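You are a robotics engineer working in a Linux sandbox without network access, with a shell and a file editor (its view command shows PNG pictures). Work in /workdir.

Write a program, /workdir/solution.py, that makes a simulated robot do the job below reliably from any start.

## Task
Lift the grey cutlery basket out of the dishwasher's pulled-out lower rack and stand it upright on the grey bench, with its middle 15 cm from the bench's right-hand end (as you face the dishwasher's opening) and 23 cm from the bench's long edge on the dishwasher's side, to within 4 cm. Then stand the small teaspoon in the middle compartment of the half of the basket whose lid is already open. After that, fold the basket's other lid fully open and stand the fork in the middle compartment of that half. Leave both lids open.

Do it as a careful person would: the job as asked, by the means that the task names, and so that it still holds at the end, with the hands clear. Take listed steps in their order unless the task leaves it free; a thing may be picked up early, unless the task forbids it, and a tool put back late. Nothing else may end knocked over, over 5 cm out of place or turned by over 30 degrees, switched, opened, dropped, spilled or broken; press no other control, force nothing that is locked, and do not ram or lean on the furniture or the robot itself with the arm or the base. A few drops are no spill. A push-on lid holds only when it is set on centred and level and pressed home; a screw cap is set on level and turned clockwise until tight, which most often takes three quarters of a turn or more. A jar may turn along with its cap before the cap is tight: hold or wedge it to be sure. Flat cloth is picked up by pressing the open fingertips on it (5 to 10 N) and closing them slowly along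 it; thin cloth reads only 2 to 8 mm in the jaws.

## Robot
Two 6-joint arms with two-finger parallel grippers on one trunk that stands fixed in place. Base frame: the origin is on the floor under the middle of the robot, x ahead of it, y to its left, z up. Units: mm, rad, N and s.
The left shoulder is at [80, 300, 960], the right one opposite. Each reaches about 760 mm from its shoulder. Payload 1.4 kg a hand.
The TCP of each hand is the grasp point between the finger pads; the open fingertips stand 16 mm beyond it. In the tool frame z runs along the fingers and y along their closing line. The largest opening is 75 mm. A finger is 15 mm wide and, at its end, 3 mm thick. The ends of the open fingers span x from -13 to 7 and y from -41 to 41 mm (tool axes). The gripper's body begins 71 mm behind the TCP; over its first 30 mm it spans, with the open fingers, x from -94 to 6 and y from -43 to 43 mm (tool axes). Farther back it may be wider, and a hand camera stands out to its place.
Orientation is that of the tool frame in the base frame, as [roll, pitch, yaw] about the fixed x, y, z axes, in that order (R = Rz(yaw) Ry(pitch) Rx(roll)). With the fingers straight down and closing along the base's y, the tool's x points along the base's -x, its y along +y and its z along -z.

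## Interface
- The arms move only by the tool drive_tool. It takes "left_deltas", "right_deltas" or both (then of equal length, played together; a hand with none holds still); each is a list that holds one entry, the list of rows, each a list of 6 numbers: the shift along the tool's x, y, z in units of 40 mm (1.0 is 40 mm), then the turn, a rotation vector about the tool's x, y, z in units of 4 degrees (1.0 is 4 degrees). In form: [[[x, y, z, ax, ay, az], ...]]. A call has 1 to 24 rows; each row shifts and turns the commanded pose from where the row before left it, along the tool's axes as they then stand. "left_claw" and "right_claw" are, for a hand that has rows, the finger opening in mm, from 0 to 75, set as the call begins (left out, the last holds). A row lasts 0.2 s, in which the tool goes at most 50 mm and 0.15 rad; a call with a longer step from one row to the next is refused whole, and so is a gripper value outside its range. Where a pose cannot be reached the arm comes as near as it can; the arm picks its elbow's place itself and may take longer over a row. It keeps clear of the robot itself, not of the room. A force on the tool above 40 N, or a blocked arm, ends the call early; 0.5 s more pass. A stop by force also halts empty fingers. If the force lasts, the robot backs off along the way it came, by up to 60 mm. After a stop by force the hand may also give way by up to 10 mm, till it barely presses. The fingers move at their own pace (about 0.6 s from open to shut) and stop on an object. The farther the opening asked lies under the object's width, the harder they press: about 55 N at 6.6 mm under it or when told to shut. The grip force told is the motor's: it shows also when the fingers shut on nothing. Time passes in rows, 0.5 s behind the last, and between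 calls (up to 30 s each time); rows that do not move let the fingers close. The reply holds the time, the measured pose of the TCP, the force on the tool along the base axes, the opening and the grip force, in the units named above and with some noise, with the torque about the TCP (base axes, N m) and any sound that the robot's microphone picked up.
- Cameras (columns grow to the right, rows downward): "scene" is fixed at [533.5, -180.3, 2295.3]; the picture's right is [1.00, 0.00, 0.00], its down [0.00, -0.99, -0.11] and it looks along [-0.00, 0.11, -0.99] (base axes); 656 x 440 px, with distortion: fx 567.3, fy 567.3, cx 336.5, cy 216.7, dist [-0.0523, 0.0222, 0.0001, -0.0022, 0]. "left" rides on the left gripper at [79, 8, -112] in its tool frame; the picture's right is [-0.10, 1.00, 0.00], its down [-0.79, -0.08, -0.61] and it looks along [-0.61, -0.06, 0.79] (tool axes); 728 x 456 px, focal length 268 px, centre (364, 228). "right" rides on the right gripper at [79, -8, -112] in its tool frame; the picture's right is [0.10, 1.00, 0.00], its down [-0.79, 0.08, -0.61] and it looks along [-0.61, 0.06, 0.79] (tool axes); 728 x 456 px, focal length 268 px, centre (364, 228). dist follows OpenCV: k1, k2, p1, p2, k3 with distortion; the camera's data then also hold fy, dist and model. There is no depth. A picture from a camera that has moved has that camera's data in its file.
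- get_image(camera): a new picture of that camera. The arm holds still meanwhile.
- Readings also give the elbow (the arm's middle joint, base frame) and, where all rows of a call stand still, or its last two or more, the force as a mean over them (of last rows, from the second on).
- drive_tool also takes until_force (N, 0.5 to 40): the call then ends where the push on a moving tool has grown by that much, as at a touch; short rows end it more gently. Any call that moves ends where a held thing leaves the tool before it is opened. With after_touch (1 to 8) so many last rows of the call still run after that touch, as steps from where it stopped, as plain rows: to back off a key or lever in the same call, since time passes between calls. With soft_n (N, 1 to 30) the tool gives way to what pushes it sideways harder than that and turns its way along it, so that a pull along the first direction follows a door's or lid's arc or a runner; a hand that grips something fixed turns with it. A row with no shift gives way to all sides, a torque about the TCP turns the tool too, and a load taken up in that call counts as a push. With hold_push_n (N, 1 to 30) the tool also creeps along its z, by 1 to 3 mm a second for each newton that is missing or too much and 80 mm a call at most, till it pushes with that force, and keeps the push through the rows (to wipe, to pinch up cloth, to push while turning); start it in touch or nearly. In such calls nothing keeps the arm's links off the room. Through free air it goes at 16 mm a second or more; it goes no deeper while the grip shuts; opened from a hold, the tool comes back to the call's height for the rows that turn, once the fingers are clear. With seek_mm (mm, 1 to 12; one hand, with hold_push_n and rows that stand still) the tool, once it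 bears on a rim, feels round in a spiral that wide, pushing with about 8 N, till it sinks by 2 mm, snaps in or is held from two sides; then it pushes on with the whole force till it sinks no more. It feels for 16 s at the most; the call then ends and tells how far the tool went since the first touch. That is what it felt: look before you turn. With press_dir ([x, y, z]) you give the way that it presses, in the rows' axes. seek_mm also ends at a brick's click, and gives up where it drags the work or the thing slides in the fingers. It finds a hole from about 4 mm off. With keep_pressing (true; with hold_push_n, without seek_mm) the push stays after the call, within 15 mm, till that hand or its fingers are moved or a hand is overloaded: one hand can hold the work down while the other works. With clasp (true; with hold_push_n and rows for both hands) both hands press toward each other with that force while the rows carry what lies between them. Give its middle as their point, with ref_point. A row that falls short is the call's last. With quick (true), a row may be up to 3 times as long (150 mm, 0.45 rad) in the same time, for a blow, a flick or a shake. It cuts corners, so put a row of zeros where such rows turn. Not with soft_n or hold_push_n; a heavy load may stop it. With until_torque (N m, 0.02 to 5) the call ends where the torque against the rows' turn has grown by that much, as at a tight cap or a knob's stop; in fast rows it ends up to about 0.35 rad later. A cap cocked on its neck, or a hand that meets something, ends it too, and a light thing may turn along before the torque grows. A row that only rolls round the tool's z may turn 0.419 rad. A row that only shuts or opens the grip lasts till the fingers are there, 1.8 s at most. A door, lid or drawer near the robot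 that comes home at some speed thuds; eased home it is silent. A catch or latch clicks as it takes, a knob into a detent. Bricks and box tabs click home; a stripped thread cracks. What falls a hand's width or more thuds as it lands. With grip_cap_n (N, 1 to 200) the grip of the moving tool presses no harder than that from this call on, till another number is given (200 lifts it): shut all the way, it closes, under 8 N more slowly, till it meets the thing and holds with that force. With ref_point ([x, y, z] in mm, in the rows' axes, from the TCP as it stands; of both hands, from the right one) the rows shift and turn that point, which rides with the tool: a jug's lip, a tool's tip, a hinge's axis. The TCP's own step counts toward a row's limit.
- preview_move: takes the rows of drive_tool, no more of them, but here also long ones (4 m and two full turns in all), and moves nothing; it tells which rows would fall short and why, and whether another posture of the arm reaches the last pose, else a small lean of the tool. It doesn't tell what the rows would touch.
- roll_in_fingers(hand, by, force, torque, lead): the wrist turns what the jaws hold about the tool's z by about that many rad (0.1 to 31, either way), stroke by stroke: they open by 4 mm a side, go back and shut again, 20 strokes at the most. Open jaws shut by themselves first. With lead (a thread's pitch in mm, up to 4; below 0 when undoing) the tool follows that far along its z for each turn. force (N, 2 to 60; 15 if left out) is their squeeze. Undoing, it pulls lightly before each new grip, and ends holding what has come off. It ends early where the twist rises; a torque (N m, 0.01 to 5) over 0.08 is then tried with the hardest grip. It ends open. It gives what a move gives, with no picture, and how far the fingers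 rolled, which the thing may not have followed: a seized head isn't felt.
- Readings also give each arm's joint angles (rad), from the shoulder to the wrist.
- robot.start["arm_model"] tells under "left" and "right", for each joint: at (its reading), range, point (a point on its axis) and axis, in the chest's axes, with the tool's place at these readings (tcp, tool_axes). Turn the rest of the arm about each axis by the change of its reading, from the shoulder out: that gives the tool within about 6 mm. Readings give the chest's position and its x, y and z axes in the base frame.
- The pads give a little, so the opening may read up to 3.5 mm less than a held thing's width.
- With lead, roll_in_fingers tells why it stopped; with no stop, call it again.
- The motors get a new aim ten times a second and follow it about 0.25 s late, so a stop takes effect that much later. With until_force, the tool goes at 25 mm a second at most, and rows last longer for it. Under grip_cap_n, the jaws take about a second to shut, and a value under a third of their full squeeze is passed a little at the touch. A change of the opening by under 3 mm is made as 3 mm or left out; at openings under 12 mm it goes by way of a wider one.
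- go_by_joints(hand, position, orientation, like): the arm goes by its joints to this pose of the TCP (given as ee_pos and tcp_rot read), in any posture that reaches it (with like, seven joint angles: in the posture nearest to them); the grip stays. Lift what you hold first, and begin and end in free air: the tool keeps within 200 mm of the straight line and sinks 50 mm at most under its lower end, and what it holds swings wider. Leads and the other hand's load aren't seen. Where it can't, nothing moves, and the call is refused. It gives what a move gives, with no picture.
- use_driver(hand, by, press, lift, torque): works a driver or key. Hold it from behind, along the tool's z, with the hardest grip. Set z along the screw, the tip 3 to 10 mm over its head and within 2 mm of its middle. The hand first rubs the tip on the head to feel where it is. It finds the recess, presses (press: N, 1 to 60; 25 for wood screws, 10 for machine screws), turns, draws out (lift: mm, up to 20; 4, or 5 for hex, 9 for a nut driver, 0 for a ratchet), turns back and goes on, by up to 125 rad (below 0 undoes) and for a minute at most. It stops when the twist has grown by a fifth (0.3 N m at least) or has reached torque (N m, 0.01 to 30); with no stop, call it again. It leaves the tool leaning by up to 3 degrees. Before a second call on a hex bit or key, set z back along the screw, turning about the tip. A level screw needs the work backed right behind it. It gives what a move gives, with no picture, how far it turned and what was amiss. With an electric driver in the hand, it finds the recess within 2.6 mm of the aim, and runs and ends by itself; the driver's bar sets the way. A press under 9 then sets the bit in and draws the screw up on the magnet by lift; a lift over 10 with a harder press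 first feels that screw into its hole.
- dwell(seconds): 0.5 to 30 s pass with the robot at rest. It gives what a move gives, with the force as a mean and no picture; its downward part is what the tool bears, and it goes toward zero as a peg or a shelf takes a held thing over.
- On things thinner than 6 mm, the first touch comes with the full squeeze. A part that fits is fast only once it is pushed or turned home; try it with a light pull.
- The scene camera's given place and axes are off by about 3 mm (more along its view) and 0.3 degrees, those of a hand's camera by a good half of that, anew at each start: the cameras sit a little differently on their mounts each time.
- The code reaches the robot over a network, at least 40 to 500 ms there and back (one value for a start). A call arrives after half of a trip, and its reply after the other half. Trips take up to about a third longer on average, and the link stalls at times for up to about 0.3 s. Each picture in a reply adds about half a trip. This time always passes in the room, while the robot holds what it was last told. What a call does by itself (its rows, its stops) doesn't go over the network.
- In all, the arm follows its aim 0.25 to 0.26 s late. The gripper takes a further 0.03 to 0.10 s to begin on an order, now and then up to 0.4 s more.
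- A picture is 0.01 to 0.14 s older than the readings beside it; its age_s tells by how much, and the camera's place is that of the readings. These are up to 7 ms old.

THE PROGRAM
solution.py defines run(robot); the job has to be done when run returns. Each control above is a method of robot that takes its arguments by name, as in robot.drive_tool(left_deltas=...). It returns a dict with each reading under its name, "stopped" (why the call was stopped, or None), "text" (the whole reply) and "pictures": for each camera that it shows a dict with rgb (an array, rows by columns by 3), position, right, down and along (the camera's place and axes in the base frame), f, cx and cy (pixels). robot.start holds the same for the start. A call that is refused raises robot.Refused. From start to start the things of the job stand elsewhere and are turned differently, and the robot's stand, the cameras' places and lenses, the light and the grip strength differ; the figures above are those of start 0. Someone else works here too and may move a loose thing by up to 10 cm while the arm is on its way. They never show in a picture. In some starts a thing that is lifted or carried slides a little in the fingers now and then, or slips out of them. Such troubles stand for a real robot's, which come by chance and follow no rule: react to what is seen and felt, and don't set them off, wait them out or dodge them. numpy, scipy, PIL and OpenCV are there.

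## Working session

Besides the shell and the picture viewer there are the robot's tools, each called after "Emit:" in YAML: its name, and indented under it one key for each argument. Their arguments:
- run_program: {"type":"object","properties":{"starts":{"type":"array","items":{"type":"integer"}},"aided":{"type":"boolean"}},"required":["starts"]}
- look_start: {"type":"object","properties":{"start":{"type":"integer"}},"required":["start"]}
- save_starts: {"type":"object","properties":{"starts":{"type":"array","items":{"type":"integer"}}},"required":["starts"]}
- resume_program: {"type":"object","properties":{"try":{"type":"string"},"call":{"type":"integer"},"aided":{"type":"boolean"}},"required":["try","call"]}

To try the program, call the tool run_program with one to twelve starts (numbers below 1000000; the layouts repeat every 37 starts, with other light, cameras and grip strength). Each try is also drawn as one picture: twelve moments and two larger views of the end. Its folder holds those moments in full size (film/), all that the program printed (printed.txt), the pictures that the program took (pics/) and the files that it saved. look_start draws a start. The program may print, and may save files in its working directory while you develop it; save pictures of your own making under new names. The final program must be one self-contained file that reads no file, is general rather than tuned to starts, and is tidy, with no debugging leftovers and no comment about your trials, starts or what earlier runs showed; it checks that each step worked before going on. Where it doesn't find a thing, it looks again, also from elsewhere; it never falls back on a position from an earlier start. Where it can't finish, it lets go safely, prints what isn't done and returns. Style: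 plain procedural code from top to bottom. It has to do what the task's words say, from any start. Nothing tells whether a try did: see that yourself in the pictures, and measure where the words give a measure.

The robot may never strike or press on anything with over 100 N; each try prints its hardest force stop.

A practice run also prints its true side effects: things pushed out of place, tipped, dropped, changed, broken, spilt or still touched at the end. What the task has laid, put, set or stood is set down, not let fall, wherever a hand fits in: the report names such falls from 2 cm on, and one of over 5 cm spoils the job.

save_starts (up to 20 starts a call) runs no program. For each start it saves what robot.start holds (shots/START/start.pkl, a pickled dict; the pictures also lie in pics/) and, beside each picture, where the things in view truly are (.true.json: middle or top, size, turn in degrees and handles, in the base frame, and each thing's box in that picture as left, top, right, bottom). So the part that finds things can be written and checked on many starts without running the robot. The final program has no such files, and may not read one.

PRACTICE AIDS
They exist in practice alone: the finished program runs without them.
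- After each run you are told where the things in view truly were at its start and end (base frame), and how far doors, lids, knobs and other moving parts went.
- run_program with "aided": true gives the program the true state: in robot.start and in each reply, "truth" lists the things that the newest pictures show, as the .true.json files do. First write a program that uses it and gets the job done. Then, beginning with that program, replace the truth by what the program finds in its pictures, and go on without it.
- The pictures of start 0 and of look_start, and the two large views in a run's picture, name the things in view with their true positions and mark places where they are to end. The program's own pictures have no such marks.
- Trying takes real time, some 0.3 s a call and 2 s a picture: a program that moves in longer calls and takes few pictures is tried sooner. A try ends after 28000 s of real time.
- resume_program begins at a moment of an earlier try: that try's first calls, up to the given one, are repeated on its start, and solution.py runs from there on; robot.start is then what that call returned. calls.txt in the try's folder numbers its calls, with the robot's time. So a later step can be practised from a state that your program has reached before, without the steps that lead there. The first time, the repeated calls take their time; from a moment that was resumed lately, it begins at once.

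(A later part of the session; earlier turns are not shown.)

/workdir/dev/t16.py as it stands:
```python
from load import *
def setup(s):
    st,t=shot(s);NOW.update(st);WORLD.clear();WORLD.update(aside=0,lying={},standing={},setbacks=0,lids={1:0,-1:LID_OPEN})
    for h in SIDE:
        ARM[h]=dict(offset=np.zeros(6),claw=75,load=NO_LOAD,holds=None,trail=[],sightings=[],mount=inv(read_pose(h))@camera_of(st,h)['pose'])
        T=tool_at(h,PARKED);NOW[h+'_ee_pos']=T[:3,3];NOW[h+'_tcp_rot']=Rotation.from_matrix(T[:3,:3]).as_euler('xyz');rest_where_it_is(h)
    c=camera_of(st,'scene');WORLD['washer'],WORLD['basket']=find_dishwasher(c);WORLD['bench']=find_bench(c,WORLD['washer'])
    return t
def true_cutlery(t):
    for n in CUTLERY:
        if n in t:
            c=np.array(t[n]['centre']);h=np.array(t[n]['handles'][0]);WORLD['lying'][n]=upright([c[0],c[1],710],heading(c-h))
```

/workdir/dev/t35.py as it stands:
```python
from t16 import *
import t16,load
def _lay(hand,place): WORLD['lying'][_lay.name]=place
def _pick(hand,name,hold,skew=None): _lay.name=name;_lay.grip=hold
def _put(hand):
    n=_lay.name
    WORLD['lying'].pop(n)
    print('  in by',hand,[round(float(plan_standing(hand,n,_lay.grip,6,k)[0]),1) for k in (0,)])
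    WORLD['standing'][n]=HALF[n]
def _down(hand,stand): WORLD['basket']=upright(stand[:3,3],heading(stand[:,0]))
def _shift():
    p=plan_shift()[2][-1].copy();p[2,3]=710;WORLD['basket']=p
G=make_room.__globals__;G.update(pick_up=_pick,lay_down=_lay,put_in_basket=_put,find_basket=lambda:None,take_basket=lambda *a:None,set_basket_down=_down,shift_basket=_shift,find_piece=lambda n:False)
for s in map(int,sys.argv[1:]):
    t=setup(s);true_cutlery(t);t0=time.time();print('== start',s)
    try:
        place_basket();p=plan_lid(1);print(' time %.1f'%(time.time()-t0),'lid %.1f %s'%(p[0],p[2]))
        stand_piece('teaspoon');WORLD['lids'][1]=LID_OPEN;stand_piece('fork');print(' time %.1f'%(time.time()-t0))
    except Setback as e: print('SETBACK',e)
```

```bash
cd /workdir; wc -l parts/*; cat dev/mk.sh; export OMP_NUM_THREADS=1 OPENBLAS_NUM_THREADS=1; time python3 dev/t35.py 0 22 23 5
```

```text
   60 parts/00_head.py
  124 parts/10_geometry.py
  276 parts/20_vision.py
  101 parts/25_cutlery.py
  208 parts/30_planning.py
  202 parts/40_motion.py
  215 parts/45_looking.py
  249 parts/50_basket.py
   62 parts/55_lids.py
  296 parts/60_cutlery.py
   62 parts/90_run.py
 1855 total
#!/bin/bash
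# mk.sh [extra files]: development build
cd /workdir; python3 - "$@" <<'P'
import glob,sys
open('solution.py','w').write('\n\n\n'.join(open(f).read().strip('\n') for f in sorted(glob.glob('parts/[0-9]*.py'))+sys.argv[1:]+['dev/log_tail.py'])+'\n')
P
python3 -m py_compile solution.py
== start 0
basket off by [ 363.9 -186.8  127. ]
stand [332.9 -32.8 710. ] -104.9 worth 21.579498291015625 21.579498291015625 10
carry right [-57.   0.   0.] 1.0 6.0 [332.9 -32.8 710. ] -104.9 23.05413818359375
room for teaspoon 36.0 36.0 168.44328
room for fork 18.923614501953125 18.923614501953125 83.57418
basket off by [-2. 14.  0.]
 time 8.3 lid 32.9 right
basket off by [-2. 14.  0.]
teaspoon options 12l64/-48 12l56/-48 10l74/-48 [26.2 30.  12.2]
  in by left [12.6]
basket off by [-2. 14.  0.]
fork options 13r56/-72 13r64/-72 13r56/-56 13r64/-56 13r74/-56 10r48/-72u 10r48/-56u 10r56/-56u 10r56/-72u [-241.4 -240.6 -242.7 -241.9 -242.   -36.9  -36.9  -40.4  -40.4]
relay fork 14.144427227173647 left [304.5 203.1 710. ] 60.1 [-0.6  0.  -0.8] 0.0
basket off by [-2. 14.  0.]
fork options 13r56/-72 13r64/-72 13r56/-56 13r64/-56 13r74/-56 10r48/-72u 10r48/-56u 10r56/-56u 10r56/-72u [-253.4 -252.9 -254.2 -253.7 -253.7  -18.   -12.7    1.1   -5.5]
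relay fork 16.558486938476562 left [409.5 203.3 710. ] 0.1000000000000065 [-0.4  0.  -0.9] 0.0
basket off by [-2. 14.  0.]
fork options 13r56/-72 13r64/-72 13r56/-56 13r64/-56 13r74/-56 10r48/-72u 10r48/-56u 10r56/-56u 10r56/-72u [   7.5    6.9   16.6   11.5 -255.2   -0.4   11.  -255.2  -55.5]
  in by right [13.6]
 time 28.2
== start 22
basket off by [ 124.9 -391.7  127.2]
stand [ 260.6 -282.6  710. ] 5.199999999999996 worth 8.116958618164062 8.116958618164062 3
carry right [-56.8  -5.    0. ] -1.0 8.0 [ 334.3 -254.8  710. ] 135.2 15.274826459759899
room for teaspoon 36.0 36.0 132.64868
room for fork 36.0 36.0 22.755829
basket off by [91.8 49.8  0. ]
shift 26 29 29.999999999999996 right [  0.  35. 205.] [ 0.  0. -1.] room 8.116958618164062 [ 285.9 -260.1  722. ]
basket off by [43.3 44.5  0. ]
shift 2 2 29.999999999999996 right [  0. -35. 205.] [ 0.  0. -1.] room 8.116958618164062 [ 260.6 -282.6  722. ]
basket off by [18. 22.  0.]
 time 5.9 lid 4.7 left
basket off by [18. 22.  0.]
teaspoon options 4r56/-48 [-255.2]
relay teaspoon 14.862304059724515 right [514.1 -95.1 710. ] 100.20000000000002 [-0.4  0.  -0.9] 0.0
basket off by [18. 22.  0.]
teaspoon options 4r56/-48 [30.]
  in by right [4.7]
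basket off by [18. 22.  0.]
fork options 14l56/-56 13l64/-56 10l74/-56 10l56/-72 [-255.2 -255.2 -255.2 -255.2]
relay fork 36.0 right [ 418.7 -106.   710. ] -109.79999999999998 [ 0.  0. -1.] 0.0
basket off by [18. 22.  0.]
fork options 14l56/-56 13l64/-56 10l74/-56 10l56/-72 [30. 30. 30. 30.]
  in by left [14.4]
 time 20.4
== start 23
basket off by [ 126.9 -383.3  127. ]
stand [ 246.8 -279.5  710. ] 0.09999999999999377 worth 3.637298583984375 3.637298583984375 1
carry right [-57.   0.   0.] 1.0 8.0 [ 349.3 -171.4  710. ] -125.10000000000002 21.62241959042722
room for teaspoon 36.0 36.0 28.010033
room for fork 36.0 36.0 17.94342
basket off by [120.4 134.1   0. ]
shift 25 28 27.395277334996045 right [  0. -35. 205.] [ 0.   0.2 -1. ] room 3.637298583984375 [ 284.9 -245.   722. ]
basket off by [56.1 60.5  0. ]
shift 3 3 29.999999999999996 right [  0.  35. 205.] [ 0.  0. -1.] room 3.637298583984375 [ 246.8 -279.5  722. ]
basket off by [18. 26.  0.]
 time 4.7 lid 5.7 left
basket off by [18. 26.  0.]
teaspoon options 3r56/-48 [-255.2]
relay teaspoon 32.71374232897702 right [ 543.6 -267.2  710. ] -70.1 [-0.4  0.  -0.9] 0.0
basket off by [18. 26.  0.]
teaspoon options 3r56/-48 [30.]
  in by right [2.9]
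basket off by [18. 26.  0.]
fork options 13l64/-56 13l56/-56 10l74/-56 9l56/-72 [-255.2 -255.2 -255.2 -255.2]
relay fork 36.0 left [416.8   8.8 710. ] -125.10000000000002 [-0.1  0.  -1. ] 0.0
basket off by [18. 26.  0.]
fork options 13l64/-56 13l56/-56 10l74/-56 9l56/-72 [30.  30.  30.  28.3]
  in by left [13.8]
 time 19.0
== start 5
basket off by [ 364.7 -189.8  127.2]
stand [323.3 -77.9 710. ] -100.0 worth 24.52413700891057 24.52413700891057 11
carry right [-57.   0.   0.] 1.0 6.0 [323.3 -77.9 710. ] -100.0 23.10858154296875
room for teaspoon 27.253173828125 27.253173828125 199.30768
room for fork 36.0 36.0 275.01636
basket off by [-6. 10.  0.]
 time 9.0 lid 29.2 right
basket off by [-6. 10.  0.]
teaspoon options 12l64/-48 12l56/-48 10l74/-48 [-255.2 -255.2 -255.2]
relay teaspoon 25.606489181518555 left [524.8 236.8 710. ] -90.10000000000002 [-0.4  0.  -0.9] 0.0
basket off by [-6. 10.  0.]
teaspoon options 12l64/-48 12l56/-48 10l74/-48 [30. 30. 30.]
  in by left [12.3]
basket off by [-6. 10.  0.]
fork options 14r64/-56 13r56/-72 13r64/-72 13r56/-56 13r74/-56 10r56/-72u 10r56/-56u 10r48/-56u 10r64/-72u 10r64/-56u 10r48/-72u [-255.2 -255.2 -255.2 -255.2 -255.2 -255.2 -255.2 -255.2 -255.2 -255.2 -255.2]
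relay fork 30.468063354492188 left [434.7 146.9 710. ] -5.100000000000015 [-0.3  0.  -1. ] 0.0
basket off by [-6. 10.  0.]
fork options 14r64/-56 13r56/-72 13r64/-72 13r56/-56 13r74/-56 10r56/-72u 10r56/-56u 10r48/-56u 10r64/-72u 10r64/-56u 10r48/-72u [20.9 30.  27.5 23.9 14.9 30.  29.6 30.  17.   9.4 25.7]
  in by right [13.5]
 time 27.7
real	1m39.423s
user	1m30.499s
sys	0m8.602s
```

```bash
cd /workdir; cat parts/00_head* parts/10_geometry* parts/20_vision*
```

```text
"""Moves the cutlery basket from the dishwasher to the bench and stands the teaspoon and the fork in it.

Lengths are in mm, angles in rad, and a pose is a 4 x 4 matrix in the robot's base frame.
"""
import cv2
import numpy as np
from numpy.linalg import inv, norm
from scipy.optimize import least_squares
from scipy.spatial.transform import Rotation

DEG = np.pi / 180

# The robot.
SIDE = {'left': -1, 'right': 1}
UPPER_ARM, FOREARM, WRIST_LINK, HAND_LINK = 264, np.array([245., 0, 60]), 74, np.array([44, 0, 166.3])
JOINT_LOW = np.array([-2.583, -1.536, 0.035, -1.536, 0.035, -2.059])
JOINT_HIGH = np.array([3.019, 2.059, 3.054, 1.536, 3.107, 2.059])
FRICTION = np.array([0.12, 0.33, 0.3, 0.22, 0.24, 0.27]) * DEG
FINGERTIP = np.array([-3., 0, 16])
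EMPTY, ON_EDGE = 0.35, 4  # openings read with nothing in the jaws, and with cutlery that has rolled onto its edge
OFFSET_SPREAD = np.array([0.6, 3, 4, 5, 2, 3]) * DEG
PARKED = np.array([0, -45, 112, 78, 90, 0]) * DEG
AT_WORK = np.array([0, 28, 103, 49, 90, 0]) * DEG

# The furniture.
BENCH_TOP, BENCH_WIDTH = 710, 730
RACK_FLOOR, RACK_GRIP = 837, np.array([(0, y, 1020) for y in range(-84, 85, 14)])

# The basket, in its own frame: origin under its middle, y along its handle, x toward the half that is shut at first.
BAR_MIDDLE, BAR_BOW, POST = 213.3, 13.5, 106.5
HANDLE = np.array([(0, y, BAR_MIDDLE - BAR_BOW * (y / POST) ** 2) for y in range(-102, 103, 17)])
FROM_ABOVE = [10, 10, 1, 0.01, 0.01, 0.1]  # how far a first guess from the scene camera may be off
HINGE, LID_WIDTH, LID_THICKNESS, TAB_END = (12, 128), 70, 3.4, 79
LID_OPEN, LID_NEARLY_OPEN = 86 * DEG, 79 * DEG
BOTH_OPEN = {1: LID_OPEN, -1: LID_OPEN}
LIFT, HOP, SKIM, SAG, DRAW_BACK, LEANS = 200, 45, 12, 30, 40, np.array([0, 3, 6, 8]) * DEG

# The cutlery as it lies, from the handle's end to the head: place along it, half width, height of its edge.
CUTLERY = {
    'teaspoon': np.array([[-70, 2.5, 4], [-67, 4.5, 3.5], [-56, 5, 3], [-40, 4.8, 4], [-10, 3.2, 9], [12, 2.6, 13], [20, 2.8, 11.5],
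                          [24, 4.8, 10.5], [30, 11, 9], [38, 14.2, 8.5], [46, 14.7, 8.5], [55, 13.2, 8.5], [63, 9.8, 9], [68, 5.5, 9],
                          [70, 1, 8.5]]),
    'fork': np.array([[-97.5, 2.3, 5], [-94, 6, 4.5], [-80, 6.3, 3], [-50, 6.2, 5.5], [-20, 4.8, 9.5], [5, 3.2, 12], [15, 3.7, 13],
                      [25, 7, 12], [35, 11, 10], [45, 12.7, 6.5], [60, 13, 2.5], [80, 12.2, 10], [97.5, 10.7, 21]]),
}
END_GRIPS, RELAY_GRIPS = {'teaspoon': [-48], 'fork': [-72, -56]}, {'teaspoon': [-48, -25], 'fork': [-56, -25]}
HALF = {'teaspoon': -1, 'fork': 1}

NO_LOAD = np.zeros((0, 4))
NOW, ARM, WORLD = {}, {}, {}  # the newest readings, each arm's state, and what is known of the room


class Setback(Exception):
    """A step did not go as it should."""


class OutOfReach(Setback):
    """The arm cannot go where it is sent."""


# ---------------------------------------------------------------- geometry and kinematics

def turn(axis, angle):
    """Rotation matrices about the x, y or z axis (0, 1, 2), for one angle or many."""
    c, s = np.cos(angle), np.sin(angle)
    i, j = (axis + 1) % 3, (axis + 2) % 3
    rot = np.zeros(np.shape(angle) + (3, 3))
    rot[..., axis, axis] = 1
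    rot[..., i, i], rot[..., i, j], rot[..., j, i], rot[..., j, j] = c, -s, s, c
    return rot


def spin(vector):
    return Rotation.from_rotvec(vector).as_matrix()


def spin_vector(rot):
    return Rotation.from_matrix(rot).as_rotvec()


def unit(v):
    return v / norm(v, axis=-1, keepdims=True)


def heading(v):
    return np.arctan2(v[1], v[0])


def pose_of(position, rot=np.eye(3)):
    pose = np.zeros(np.broadcast_shapes(np.shape(position)[:-1], rot.shape[:-2]) + (4, 4))
    pose[..., :3, :3], pose[..., :3, 3], pose[..., 3, 3] = rot, position, 1
    return pose


def upright(position, yaw):
    return pose_of(position, turn(2, yaw))


def shifted(pose, shift):
    """The pose moved along the base axes."""
    return pose_of(pose[..., :3, 3] + shift, pose[..., :3, :3])


def backed(poses, distance):
    """Tool poses drawn back along the fingers."""
    return poses @ pose_of([0, 0, -distance])


def raised(poses, heights):
    """Ways straight up from each of the poses."""
    return np.stack([shifted(poses, [0, 0, height]) for height in heights], -3)


def combinations(*values):
    return [grid.ravel() for grid in np.meshgrid(*values, indexing='ij')]


def apply(pose, points):
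    return np.asarray(points, float) @ pose[:3, :3].T + pose[:3, 3]


def apply_each(poses, points):
    return points @ poses[:, :3, :3].transpose(0, 2, 1) + poses[:, None, :3, 3]


def pointing(yaw, pitch, roll=0.0):
    """Tool axes with the fingers along yaw and pitched down; at no roll the camera is underneath."""
    return turn(2, yaw) @ turn(1, pitch + np.pi / 2) @ turn(2, roll)


def between(start, end, step=25.0, turn_step=0.07):
    """Poses along the straight way from start to end, the end included."""
    twist = spin_vector(end[:3, :3] @ start[:3, :3].T)
    shift = end[:3, 3] - start[:3, 3]
    count = int(max(norm(shift) / step, norm(twist) / turn_step)) + 1
    part = np.arange(1, count + 1)[:, None] / count
    return pose_of(start[:3, 3] + part * shift, spin(part * twist) @ start[:3, :3])


def bows(start, end, count, spread):
    """Ways from start to end: the straight one, then ever more bowed ones; spread is for x, y, z and yaw."""
    straight = between(start, end, 20, 0.08)
    swell = np.sin(np.linspace(0, np.pi, len(straight) + 1)[1:])[:, None]
    bow = np.random.default_rng(0).normal(size=(count, 1, 4)) * spread * np.linspace(0, 1, count)[:, None, None] * swell
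    return pose_of(straight[:, :3, 3] + bow[..., :3], turn(2, bow[..., 3]) @ straight[:, :3, :3])


def links(hand, q):
    """Tool pose, and the shoulder, elbow, wrist and hand joints, for joint angles of shape (..., 6)."""
    side = SIDE[hand]
    swing = turn(2, side * q[..., 0])
    shoulder = [60, -300 * side, 960] + swing @ [20, 0, 0]
    elbow = shoulder + swing @ turn(1, q[..., 1]) @ [0, 0, UPPER_ARM]
    wrist = elbow + swing @ turn(1, q[..., 1] + q[..., 2] - np.pi / 2) @ FOREARM
    bend = swing @ turn(1, q[..., 1] + q[..., 2] + q[..., 3] - np.pi / 2)
    knuckle = wrist + bend @ [WRIST_LINK, 0, 0]
    rot = bend @ turn(2, side * (np.pi / 2 - q[..., 4])) @ turn(0, side * q[..., 5]) @ turn(1, np.pi / 2)
    return pose_of(knuckle + rot @ HAND_LINK, rot), shoulder, elbow, wrist, knuckle, bend[..., 2]


def tool_at(hand, q):
    return links(hand, q)[0]


def joints_for(hand, pose):
    """Joint angles for tool poses of shape (..., 4, 4); NaN where the arm is too short."""
    side = SIDE[hand]
    x, y, z = np.moveaxis(pose[..., :3, 3] - pose[..., :3, :3] @ HAND_LINK - [60, -300 * side, 960], -1, 0)
    swing = np.arctan2(y, x)
    rot = turn(2, -swing) @ pose[..., :3, :3] @ turn(1, -np.pi / 2)
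    yaw = np.arcsin(np.clip(rot[..., 1, 0], -1, 1))
    pitch = np.arctan2(-rot[..., 2, 0], rot[..., 0, 0])
    rest = turn(2, -yaw) @ turn(1, -pitch) @ rot
    out, up = np.hypot(x, y) - 20 - WRIST_LINK * np.cos(pitch), z + WRIST_LINK * np.sin(pitch)
    lower = norm(FOREARM)
    cos = (out ** 2 + up ** 2 - UPPER_ARM ** 2 - lower ** 2) / (2 * UPPER_ARM * lower)
    fold = np.arccos(np.where(np.abs(cos) <= 1, cos, np.nan))
    lift = np.arctan2(out, up) - np.arctan2(lower * np.sin(fold), UPPER_ARM + lower * np.cos(fold))
    elbow = fold + np.arctan2(FOREARM[2], FOREARM[0])
    wrist = (pitch - lift - elbow + 1.5 * np.pi) % (2 * np.pi) - np.pi
    roll = np.arctan2(rest[..., 2, 1], rest[..., 1, 1])
    return np.stack([side * swing, lift, elbow, wrist, np.pi / 2 - side * yaw, side * roll], -1)


# ---------------------------------------------------------------- pictures

def camera_of(reply, name):
    """A picture with its lens and its pose, whose axes are the picture's right, down and along.

    Its light is the logarithm of its colours, with tint counting more than shade, and NaN where the hand hides the room.
    """
    picture = reply['pictures'][name]
    rgb, axes = np.asarray(picture['rgb'], np.float32), np.array([picture['right'], picture['down'], picture['along']]).T
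    lens = np.array([[picture['f'], 0, picture['cx']], [0, picture.get('fy', picture['f']), picture['cy']], [0, 0, 1]])
    light = np.log(cv2.GaussianBlur(rgb, (0, 0), 0.6) + 8)
    return {'name': name, 'rgb': rgb, 'light': 5 * light - 4 * light.mean(2, keepdims=True), 'lens': lens,
            'dist': np.array(picture.get('dist', np.zeros(5)), float), 'pose': pose_of(picture['position'], spin(spin_vector(axes)))}


def project(cam, points):
    local = apply(inv(cam['pose']), points)
    x, y = np.moveaxis(np.clip(local[..., :2] / np.maximum(local[..., 2:], 1e-3), -3, 3), -1, 0)
    k1, k2, p1, p2, k3 = cam['dist']
    r2 = x * x + y * y
    gain = 1 + r2 * (k1 + r2 * (k2 + r2 * k3))
    bent = [x * gain + 2 * p1 * x * y + p2 * (r2 + 2 * x * x), y * gain + 2 * p2 * x * y + p1 * (r2 + 2 * y * y)]
    return np.stack(bent, -1) * np.diag(cam['lens'])[:2] + cam['lens'][:2, 2]


def rays(cam, pixels):
    flat = cv2.undistortPoints(np.asarray(pixels, float).reshape(-1, 1, 2), cam['lens'], cam['dist'])[:, 0]
    return unit(np.c_[flat, np.ones(len(flat))]) @ cam['pose'][:3, :3].T


def on_level(cam, pixels, height):
    way, eye = rays(cam, pixels), cam['pose'][:3, 3]
    return eye + way * (height - eye[2]) / way[:, 2:]


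def sample(image, pixels):
    """The image at a two-dimensional array of pixel places; NaN outside it."""
    return cv2.remap(image, pixels.astype(np.float32), None, cv2.INTER_LINEAR,
                     borderMode=cv2.BORDER_CONSTANT, borderValue=(np.nan,) * 4)


def blank(cam, image, points):
    """Fills the image with NaN where the camera sees the body that the points span."""
    cv2.fillConvexPoly(image, cv2.convexHull(np.int32(project(cam, np.reshape(points, (-1, 3))))), (np.nan,) * 3)


def corners(xs, ys, zs):
    return np.transpose(combinations(xs, ys, zs))


def hide_hand(cam, tool, opening):
    """Marks the part of a hand camera's picture that shows the hand itself."""
    finger = np.array([[7, -2, 18], [7, 6, 18], [-10, -2, 18], [8, 26, -48], [8, 30, -72], [8, -2, -72], [-95, -2, -55]]) + [0, opening / 2, 0]
    for part in (finger, finger * [1, -1, 1], corners([-95, 10], [-48, 48], [-65, -150])):
        blank(cam, cam['light'], apply(tool, part))


def in_view(cam, pixels):
    return np.isfinite(sample(cam['light'], pixels[None])[0, :, 0])


def edge_misfit(cam):
    """A function that tells how far each straight edge in the picture is from running in given directions."""
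    grey = np.uint8(255 * (cam['rgb'].mean(2) / 255) ** 0.7)
    ends = cv2.createLineSegmentDetector().detect(grey)[0][:, 0]
    length = norm(ends[:, :2] - ends[:, 2:], axis=1)
    useful = (length > 18) & in_view(cam, (ends[:, :2] + ends[:, 2:]) / 2)
    ends, length = ends[useful], length[useful]
    first, second = rays(cam, ends[:, :2]), rays(cam, ends[:, 2:])
    normal, middle = unit(np.cross(first, second)), unit(first + second)

    def misfit(directions):
        error = directions @ normal.T / np.sqrt(np.maximum(1 - (directions @ middle.T) ** 2, 0.01))
        return np.take_along_axis(error, np.abs(error).argmin(-2)[..., None, :], -2)[..., 0, :]
    return misfit, length


def level_directions(cam):
    """Yaws in a quarter turn, and how much straight edge runs along or across each."""
    misfit, length = edge_misfit(cam)
    yaws = np.arange(0, 90, 0.1) * DEG
    return yaws, np.exp(-(misfit(turn(2, -yaws)[:, :2]) / 0.015) ** 2) @ length


def camera_twist(cam, yaws):
    """The small rotation that squares the picture with the room's edges, and its covariance."""
    misfit, length = edge_misfit(cam)
    room = np.vstack([turn(2, -yaw)[:2] for yaw in yaws] + [[0, 0, 1]])
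    tries = np.mgrid[-9:10, -9:10, -9:10].reshape(3, -1).T * DEG
    support = np.concatenate([np.exp(-(misfit(room @ spin(part)) / 0.015) ** 2) @ length for part in np.array_split(tries, 20)])
    fit = least_squares(lambda twist: misfit(room @ spin(twist)) * np.sqrt(length) / 0.04, tries[support.argmax()], loss='cauchy')
    return fit.x, inv(fit.jac.T @ fit.jac + np.eye(3))


# ---------------------------------------------------------------- finding the basket and the furniture

def teal_patches(cam):
    """The outlines of the teal things in the picture, as arrays of pixel places; faint or tiny ones are left out."""
    red, green, blue = cv2.split(np.log(cv2.GaussianBlur(cam['rgb'], (0, 0), 0.7) + 6))
    teal = np.minimum(green, blue + 0.4) - red
    teal = (teal - np.percentile(teal[teal < 0.16], 75)) * (blue < green + 0.34)
    nearby = cv2.dilate(teal, np.ones((5, 5)))
    fine = np.uint8(cv2.resize(teal - np.maximum(0.12, 0.3 * nearby), None, fx=2, fy=2) > 0)
    outlines = [outline[:, 0] for outline in cv2.findContours(fine, cv2.RETR_EXTERNAL, cv2.CHAIN_APPROX_NONE)[0]]
    outlines = [outline for outline in outlines if nearby[outline[:, 1] // 2, outline[:, 0] // 2].mean() > 0.17]
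    least = 60 + 0.04 * max(map(cv2.contourArea, outlines), default=0)
    return [outline / 2 - 0.25 for outline in outlines if cv2.contourArea(outline) > least]


def handle_distance(points):
    """Signed distance from points in the basket's frame to its arched handle."""
    x, y, z = np.abs(points[..., 0]), np.abs(points[..., 1]), points[..., 2]
    arch = np.abs(np.maximum(z - BAR_MIDDLE + BAR_BOW * (y / POST) ** 2, y - POST))
    across, through = x - 6.8, np.maximum(arch - 2.3, 131 - z)
    return np.hypot(np.maximum(across, 0), np.maximum(through, 0)) + np.minimum(np.maximum(across, through), 0) - 3.4


def nearest_to_handle(basket, eyes, ways):
    """For each ray, the point where it comes closest to the handle, in the basket's frame."""
    eyes, ways = apply(inv(basket), eyes)[:, None], (ways @ basket[:3, :3])[:, None]
    depth = np.sum(([0, 0, 180] - eyes) * ways, -1)
    for steps in (np.arange(-130, 131, 4), np.arange(-3, 3.1, 0.75)):
        points = eyes + (depth + steps)[..., None] * ways
        depth = depth + steps[handle_distance(points).argmin(1), None]
    return (eyes + depth[..., None] * ways)[:, 0], depth[:, 0]


def outline_rays(cam, basket, within):
    """For the teal outlines near the handle: eye, ray, outward direction and angle per pixel, one row a point."""
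    rows = [np.zeros((0, 10))]
    for outline in teal_patches(cam):
        outward = unit(np.roll(outline, -4, 0) - np.roll(outline, 4, 0) + 1e-6)[:, ::-1] * [-1, 1]
        chosen = np.flatnonzero(in_view(cam, outline + 2 * outward))[::1 + len(outline) // 400]
        if len(chosen) > 20:
            way = rays(cam, outline[chosen])
            eye, beside = np.tile(cam['pose'][:3, 3], (len(way), 1)), rays(cam, (outline + outward)[chosen]) - way
            near = handle_distance(nearest_to_handle(basket, eye, way)[0]) < within
            rows.append(np.c_[eye, way, unit(beside), norm(beside, axis=1)][near & (near.mean() > 0.3)])
    return np.vstack(rows)


def fit_basket(cam, basket, spread):
    """The basket's pose from the outline of its handle, or None.

    spread tells how far the guess may be off: along the basket's x, y and z, then about them.
    A seventh unknown is by how many pixels the light makes the handle look stouter.
    """
    rows = outline_rays(cam, basket, 2.5 * spread[0] + 10)
    if len(rows) < 60:
        return None
    bar, change, spread = pose_of([0, 0, BAR_MIDDLE]), np.zeros(7), np.r_[spread, 0.4]
    for loose in np.r_[np.geomspace(1.5 * spread[0], 0.3, 24), [0.3] * 6]:
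        found = basket @ bar @ pose_of(change[:3], spin(change[3:6])) @ inv(bar)
        points, depth = nearest_to_handle(found, rows[:, :3], rows[:, 3:6])
        pixel = np.abs(depth) * rows[:, 9]
        error = handle_distance(points) - change[6] * pixel
        normal = handle_distance(points[:, None] + 0.3 * np.eye(3)) - handle_distance(points[:, None] - 0.3 * np.eye(3))
        way, outward = rows[:, 3:6] @ found[:3, :3], rows[:, 6:9] @ found[:3, :3]
        normal = unit(normal - way * np.sum(normal * way, 1, keepdims=True) + 1e-9)
        agrees = np.sum(normal * outward, 1) > 0.6
        slope, scale = np.c_[normal, np.cross(points - bar[:3, 3], normal), pixel], np.hypot(loose, 0.7 * pixel)
        weight = 0.2 * agrees / (scale * (1 + (error / scale / 1.5) ** 2)) ** 2
        stiffness = slope.T @ (slope * weight[:, None]) + np.diag(1 / np.square(spread))
        change = change + np.linalg.solve(stiffness, slope.T @ (weight * error) - change / np.square(spread))
    close = agrees & (np.abs(error) < 0.6 + pixel)
    covered = len(np.unique(points[close, 1] // 10))
    fit_basket.info = close.mean(), change[6], covered, found  #D
    return found if close.mean() > 0.35 and covered > 13 else None


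def hinge(basket, half, angle):
    """The frame of the lid of one half (+1 or -1): x runs from the hinge to the tab, z is the lid's upper face."""
    return basket @ upright([half * HINGE[0], 0, HINGE[1]], np.pi * (half < 0)) @ pose_of([0, 0, 0], turn(1, -angle))


def grid_fits(cam, lid, shifts):
    """How well the grid of a lid fits the picture, for each of the shifts in the lid's frame."""
    ribs = [(x, y, 0, 0, 1) for x in (10, 24, 45, 58) for y in np.arange(-97.5, 98, 15)]
    bars = [(x, y, 0, 1, 0) for x in (34.3, 67.3) for y in np.arange(-90, 91, 15)]
    grid, light = np.array(ribs + bars), cam['light'].mean(2)
    across, along = 4.5 * grid[:, [3, 4, 2]], 4 * grid[:, [4, 3, 2]]
    middle, *round_it = (sample(light, project(cam, apply(lid, grid[:, :3] + shifts[:, None] + step)))
                         for step in (0, across, -across, along, -along))
    change = np.tanh(np.abs(np.array(round_it) - middle) / 0.3)
    return np.nan_to_num(change[:2].min(0) - change[2:].mean(0)).mean(1)


def lid_angle(cam, basket, half):
    """The angle at which the grid of the lid fits the picture best, and how well it fits there."""
    shifts = corners(np.linspace(-3, 3, 5), np.linspace(-4, 4, 7), [0])
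    return max((grid_fits(cam, hinge(basket, half, angle), shifts).max(), angle) for angle in np.arange(-2, 92, 0.75) * DEG)[::-1]


def lid_shift(cam, lid):
    """How far a lid that is seen from above lies from the given pose; nothing if its grid does not show clearly."""
    shifts = corners(np.arange(-17, 18), np.arange(-7, 8), np.arange(-14, 15))
    fits = grid_fits(cam, lid, shifts + [0, 0, LID_THICKNESS / 2])
    weights = np.maximum(fits - 0.85 * fits.max(), 0)
    print('lid shift', fits.max(), weights @ shifts / weights.sum(), np.sqrt(weights @ (shifts - weights @ shifts / weights.sum()) ** 2 / weights.sum()))  #D
    return lid[:3, :3] @ np.average(shifts, 0, weights) if fits.max() > 0.55 else np.zeros(3)


def teal_bars(cam, line, height=0):
    """Poses at which a line of points that runs along y lies on teal, with none beside it or beyond its ends; the best first."""
    teal = np.zeros(cam['rgb'].shape[:2], np.float32)
    for outline in teal_patches(cam):
        cv2.fillPoly(teal, [np.int32(outline * 16)], 1, shift=4)
    pixels = np.argwhere(teal)[:, ::-1]
    if not len(pixels):
        return []
    middle = line[len(line) // 2]
    places = on_level(cam, np.random.default_rng(0).permutation(pixels)[:1500], height + middle[2]) - middle
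    poses = upright(places[:, None], np.arange(0, 180, 4) * DEG).reshape(-1, 4, 4)
    points = np.vstack([line, line[::2] + [26, 0, 0], line[::2] - [26, 0, 0], line[[0, -1]] + [[0, -22, 0], [0, 22, 0]]])
    weights = np.r_[np.full(len(line), 1 / len(line)), np.full(len(line) + 1, -1 / len(line)), -0.15, -0.15]
    seen = sample(cv2.GaussianBlur(teal, (0, 0), 1.5), project(cam, apply_each(poses, points)).reshape(len(places), -1, 2))
    fit, bars = np.nan_to_num(seen).reshape(len(poses), -1) @ weights, []
    while fit.max() > 0.35 and len(bars) < 5:
        best = poses[fit.argmax()]
        same = (norm(poses[:, :3, 3] - best[:3, 3], axis=1) < 100) & (np.abs(poses[:, :3, 0] @ best[:3, 0]) > 0.8)
        bars.append(pose_of(poses[same & (fit > fit.max() - 0.04), :3, 3].mean(0), best[:3, :3]))
        fit[same] = 0
    return bars


def facing(pose, axis, way):
    """The pose, turned half round if need be so that the axis has a part along the way."""
    return pose @ upright([0, 0, 0], np.pi * (pose[:3, axis] @ way < 0))


def find_dishwasher(cam):
    """Poses of the lower rack's grip (y points the way the rack is pulled out) and of the basket behind it."""
    yaws, support = level_directions(cam)
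    grips = teal_bars(cam, RACK_GRIP)
    for handle in teal_bars(cam, HANDLE, RACK_FLOOR):
        for grip in grips:
            behind, aside, _ = np.abs(apply(inv(grip), handle[:3, 3]))
            if 100 < behind < 300 and aside < 140 and abs(grip[:3, 0] @ handle[:3, 0]) < 0.5:
                off = (yaws - heading(grip[:, 1]) + np.pi / 4) % (np.pi / 2) - np.pi / 4
                washer = upright(grip[:3, 3], heading(grip[:, 1]) + off[np.argmax(support * (np.abs(off) < 7 * DEG))])
                basket = fit_basket(cam, facing(handle, 0, -handle[:3, 3]), FROM_ABOVE)
                if basket is not None:
                    return facing(washer, 1, (grip - handle)[:3, 3]), basket
    return None


def find_bench(cam, washer):
    """Pose of the bench top's corner between its right-hand end and its edge on the dishwasher's side.

    x runs along that edge and y across the bench.
    """
    yaws, support = level_directions(cam)
    off = (yaws - heading(washer[:, 0]) + np.pi / 4) % (np.pi / 2) - np.pi / 4
    rgb = cam['rgb'].copy()
    blank(cam, rgb, apply(washer, corners([-315, 315], [-500, 150], [BENCH_TOP, 820])))
    for hand in SIDE:
        blank(cam, rgb, np.array(links(hand, read_joints(hand))[2:4])[:, None] + corners(*[[-45, 45]] * 3))
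    x, y = np.meshgrid(np.arange(-1000, 600, 2.0), np.arange(-600, 900, 2.0))
    span, best, corner = BENCH_WIDTH // 2, 60, None
    for _ in range(3):
        peak = off[support.argmax()]
        support = support * (np.abs(off - peak) > 4 * DEG)
        frame = upright(washer[:3, 3] + [0, 0, BENCH_TOP], heading(washer[:, 0]) + peak)
        places = apply(frame, np.stack([x, y, 0 * x], -1))
        front = (np.abs(apply(inv(washer), places)[..., :2] - [0, 260]) < [350, 80]).all(2)
        view = cv2.GaussianBlur(sample(rgb, project(cam, places)), (0, 0), 1)
        light = np.log(view.mean(2) + 4)
        tint = (view[..., 0] - view[..., 2]) / (view.sum(2) + 12)
        unlike = np.maximum(np.abs(tint - np.nanmedian(tint[front])) / 0.14, (np.nanmedian(light[front]) - light) / 1.8)
        grey = np.clip(1.5 - 2 * unlike, 0, 1)
        end = np.nansum(grey[:, 4:] - grey[:, :-4], 0)
        edge = np.nansum((grey[4:] - grey[:-4])[:, end.argmax():], 1)
        edges = edge[:-span] - edge[span:]
        if min(end.max(), edges.max()) > best:
            best, corner = min(end.max(), edges.max()), frame @ pose_of([x[0, end.argmax() + 2], y[edges.argmax() + 2, 0], 0])
    return corner
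```

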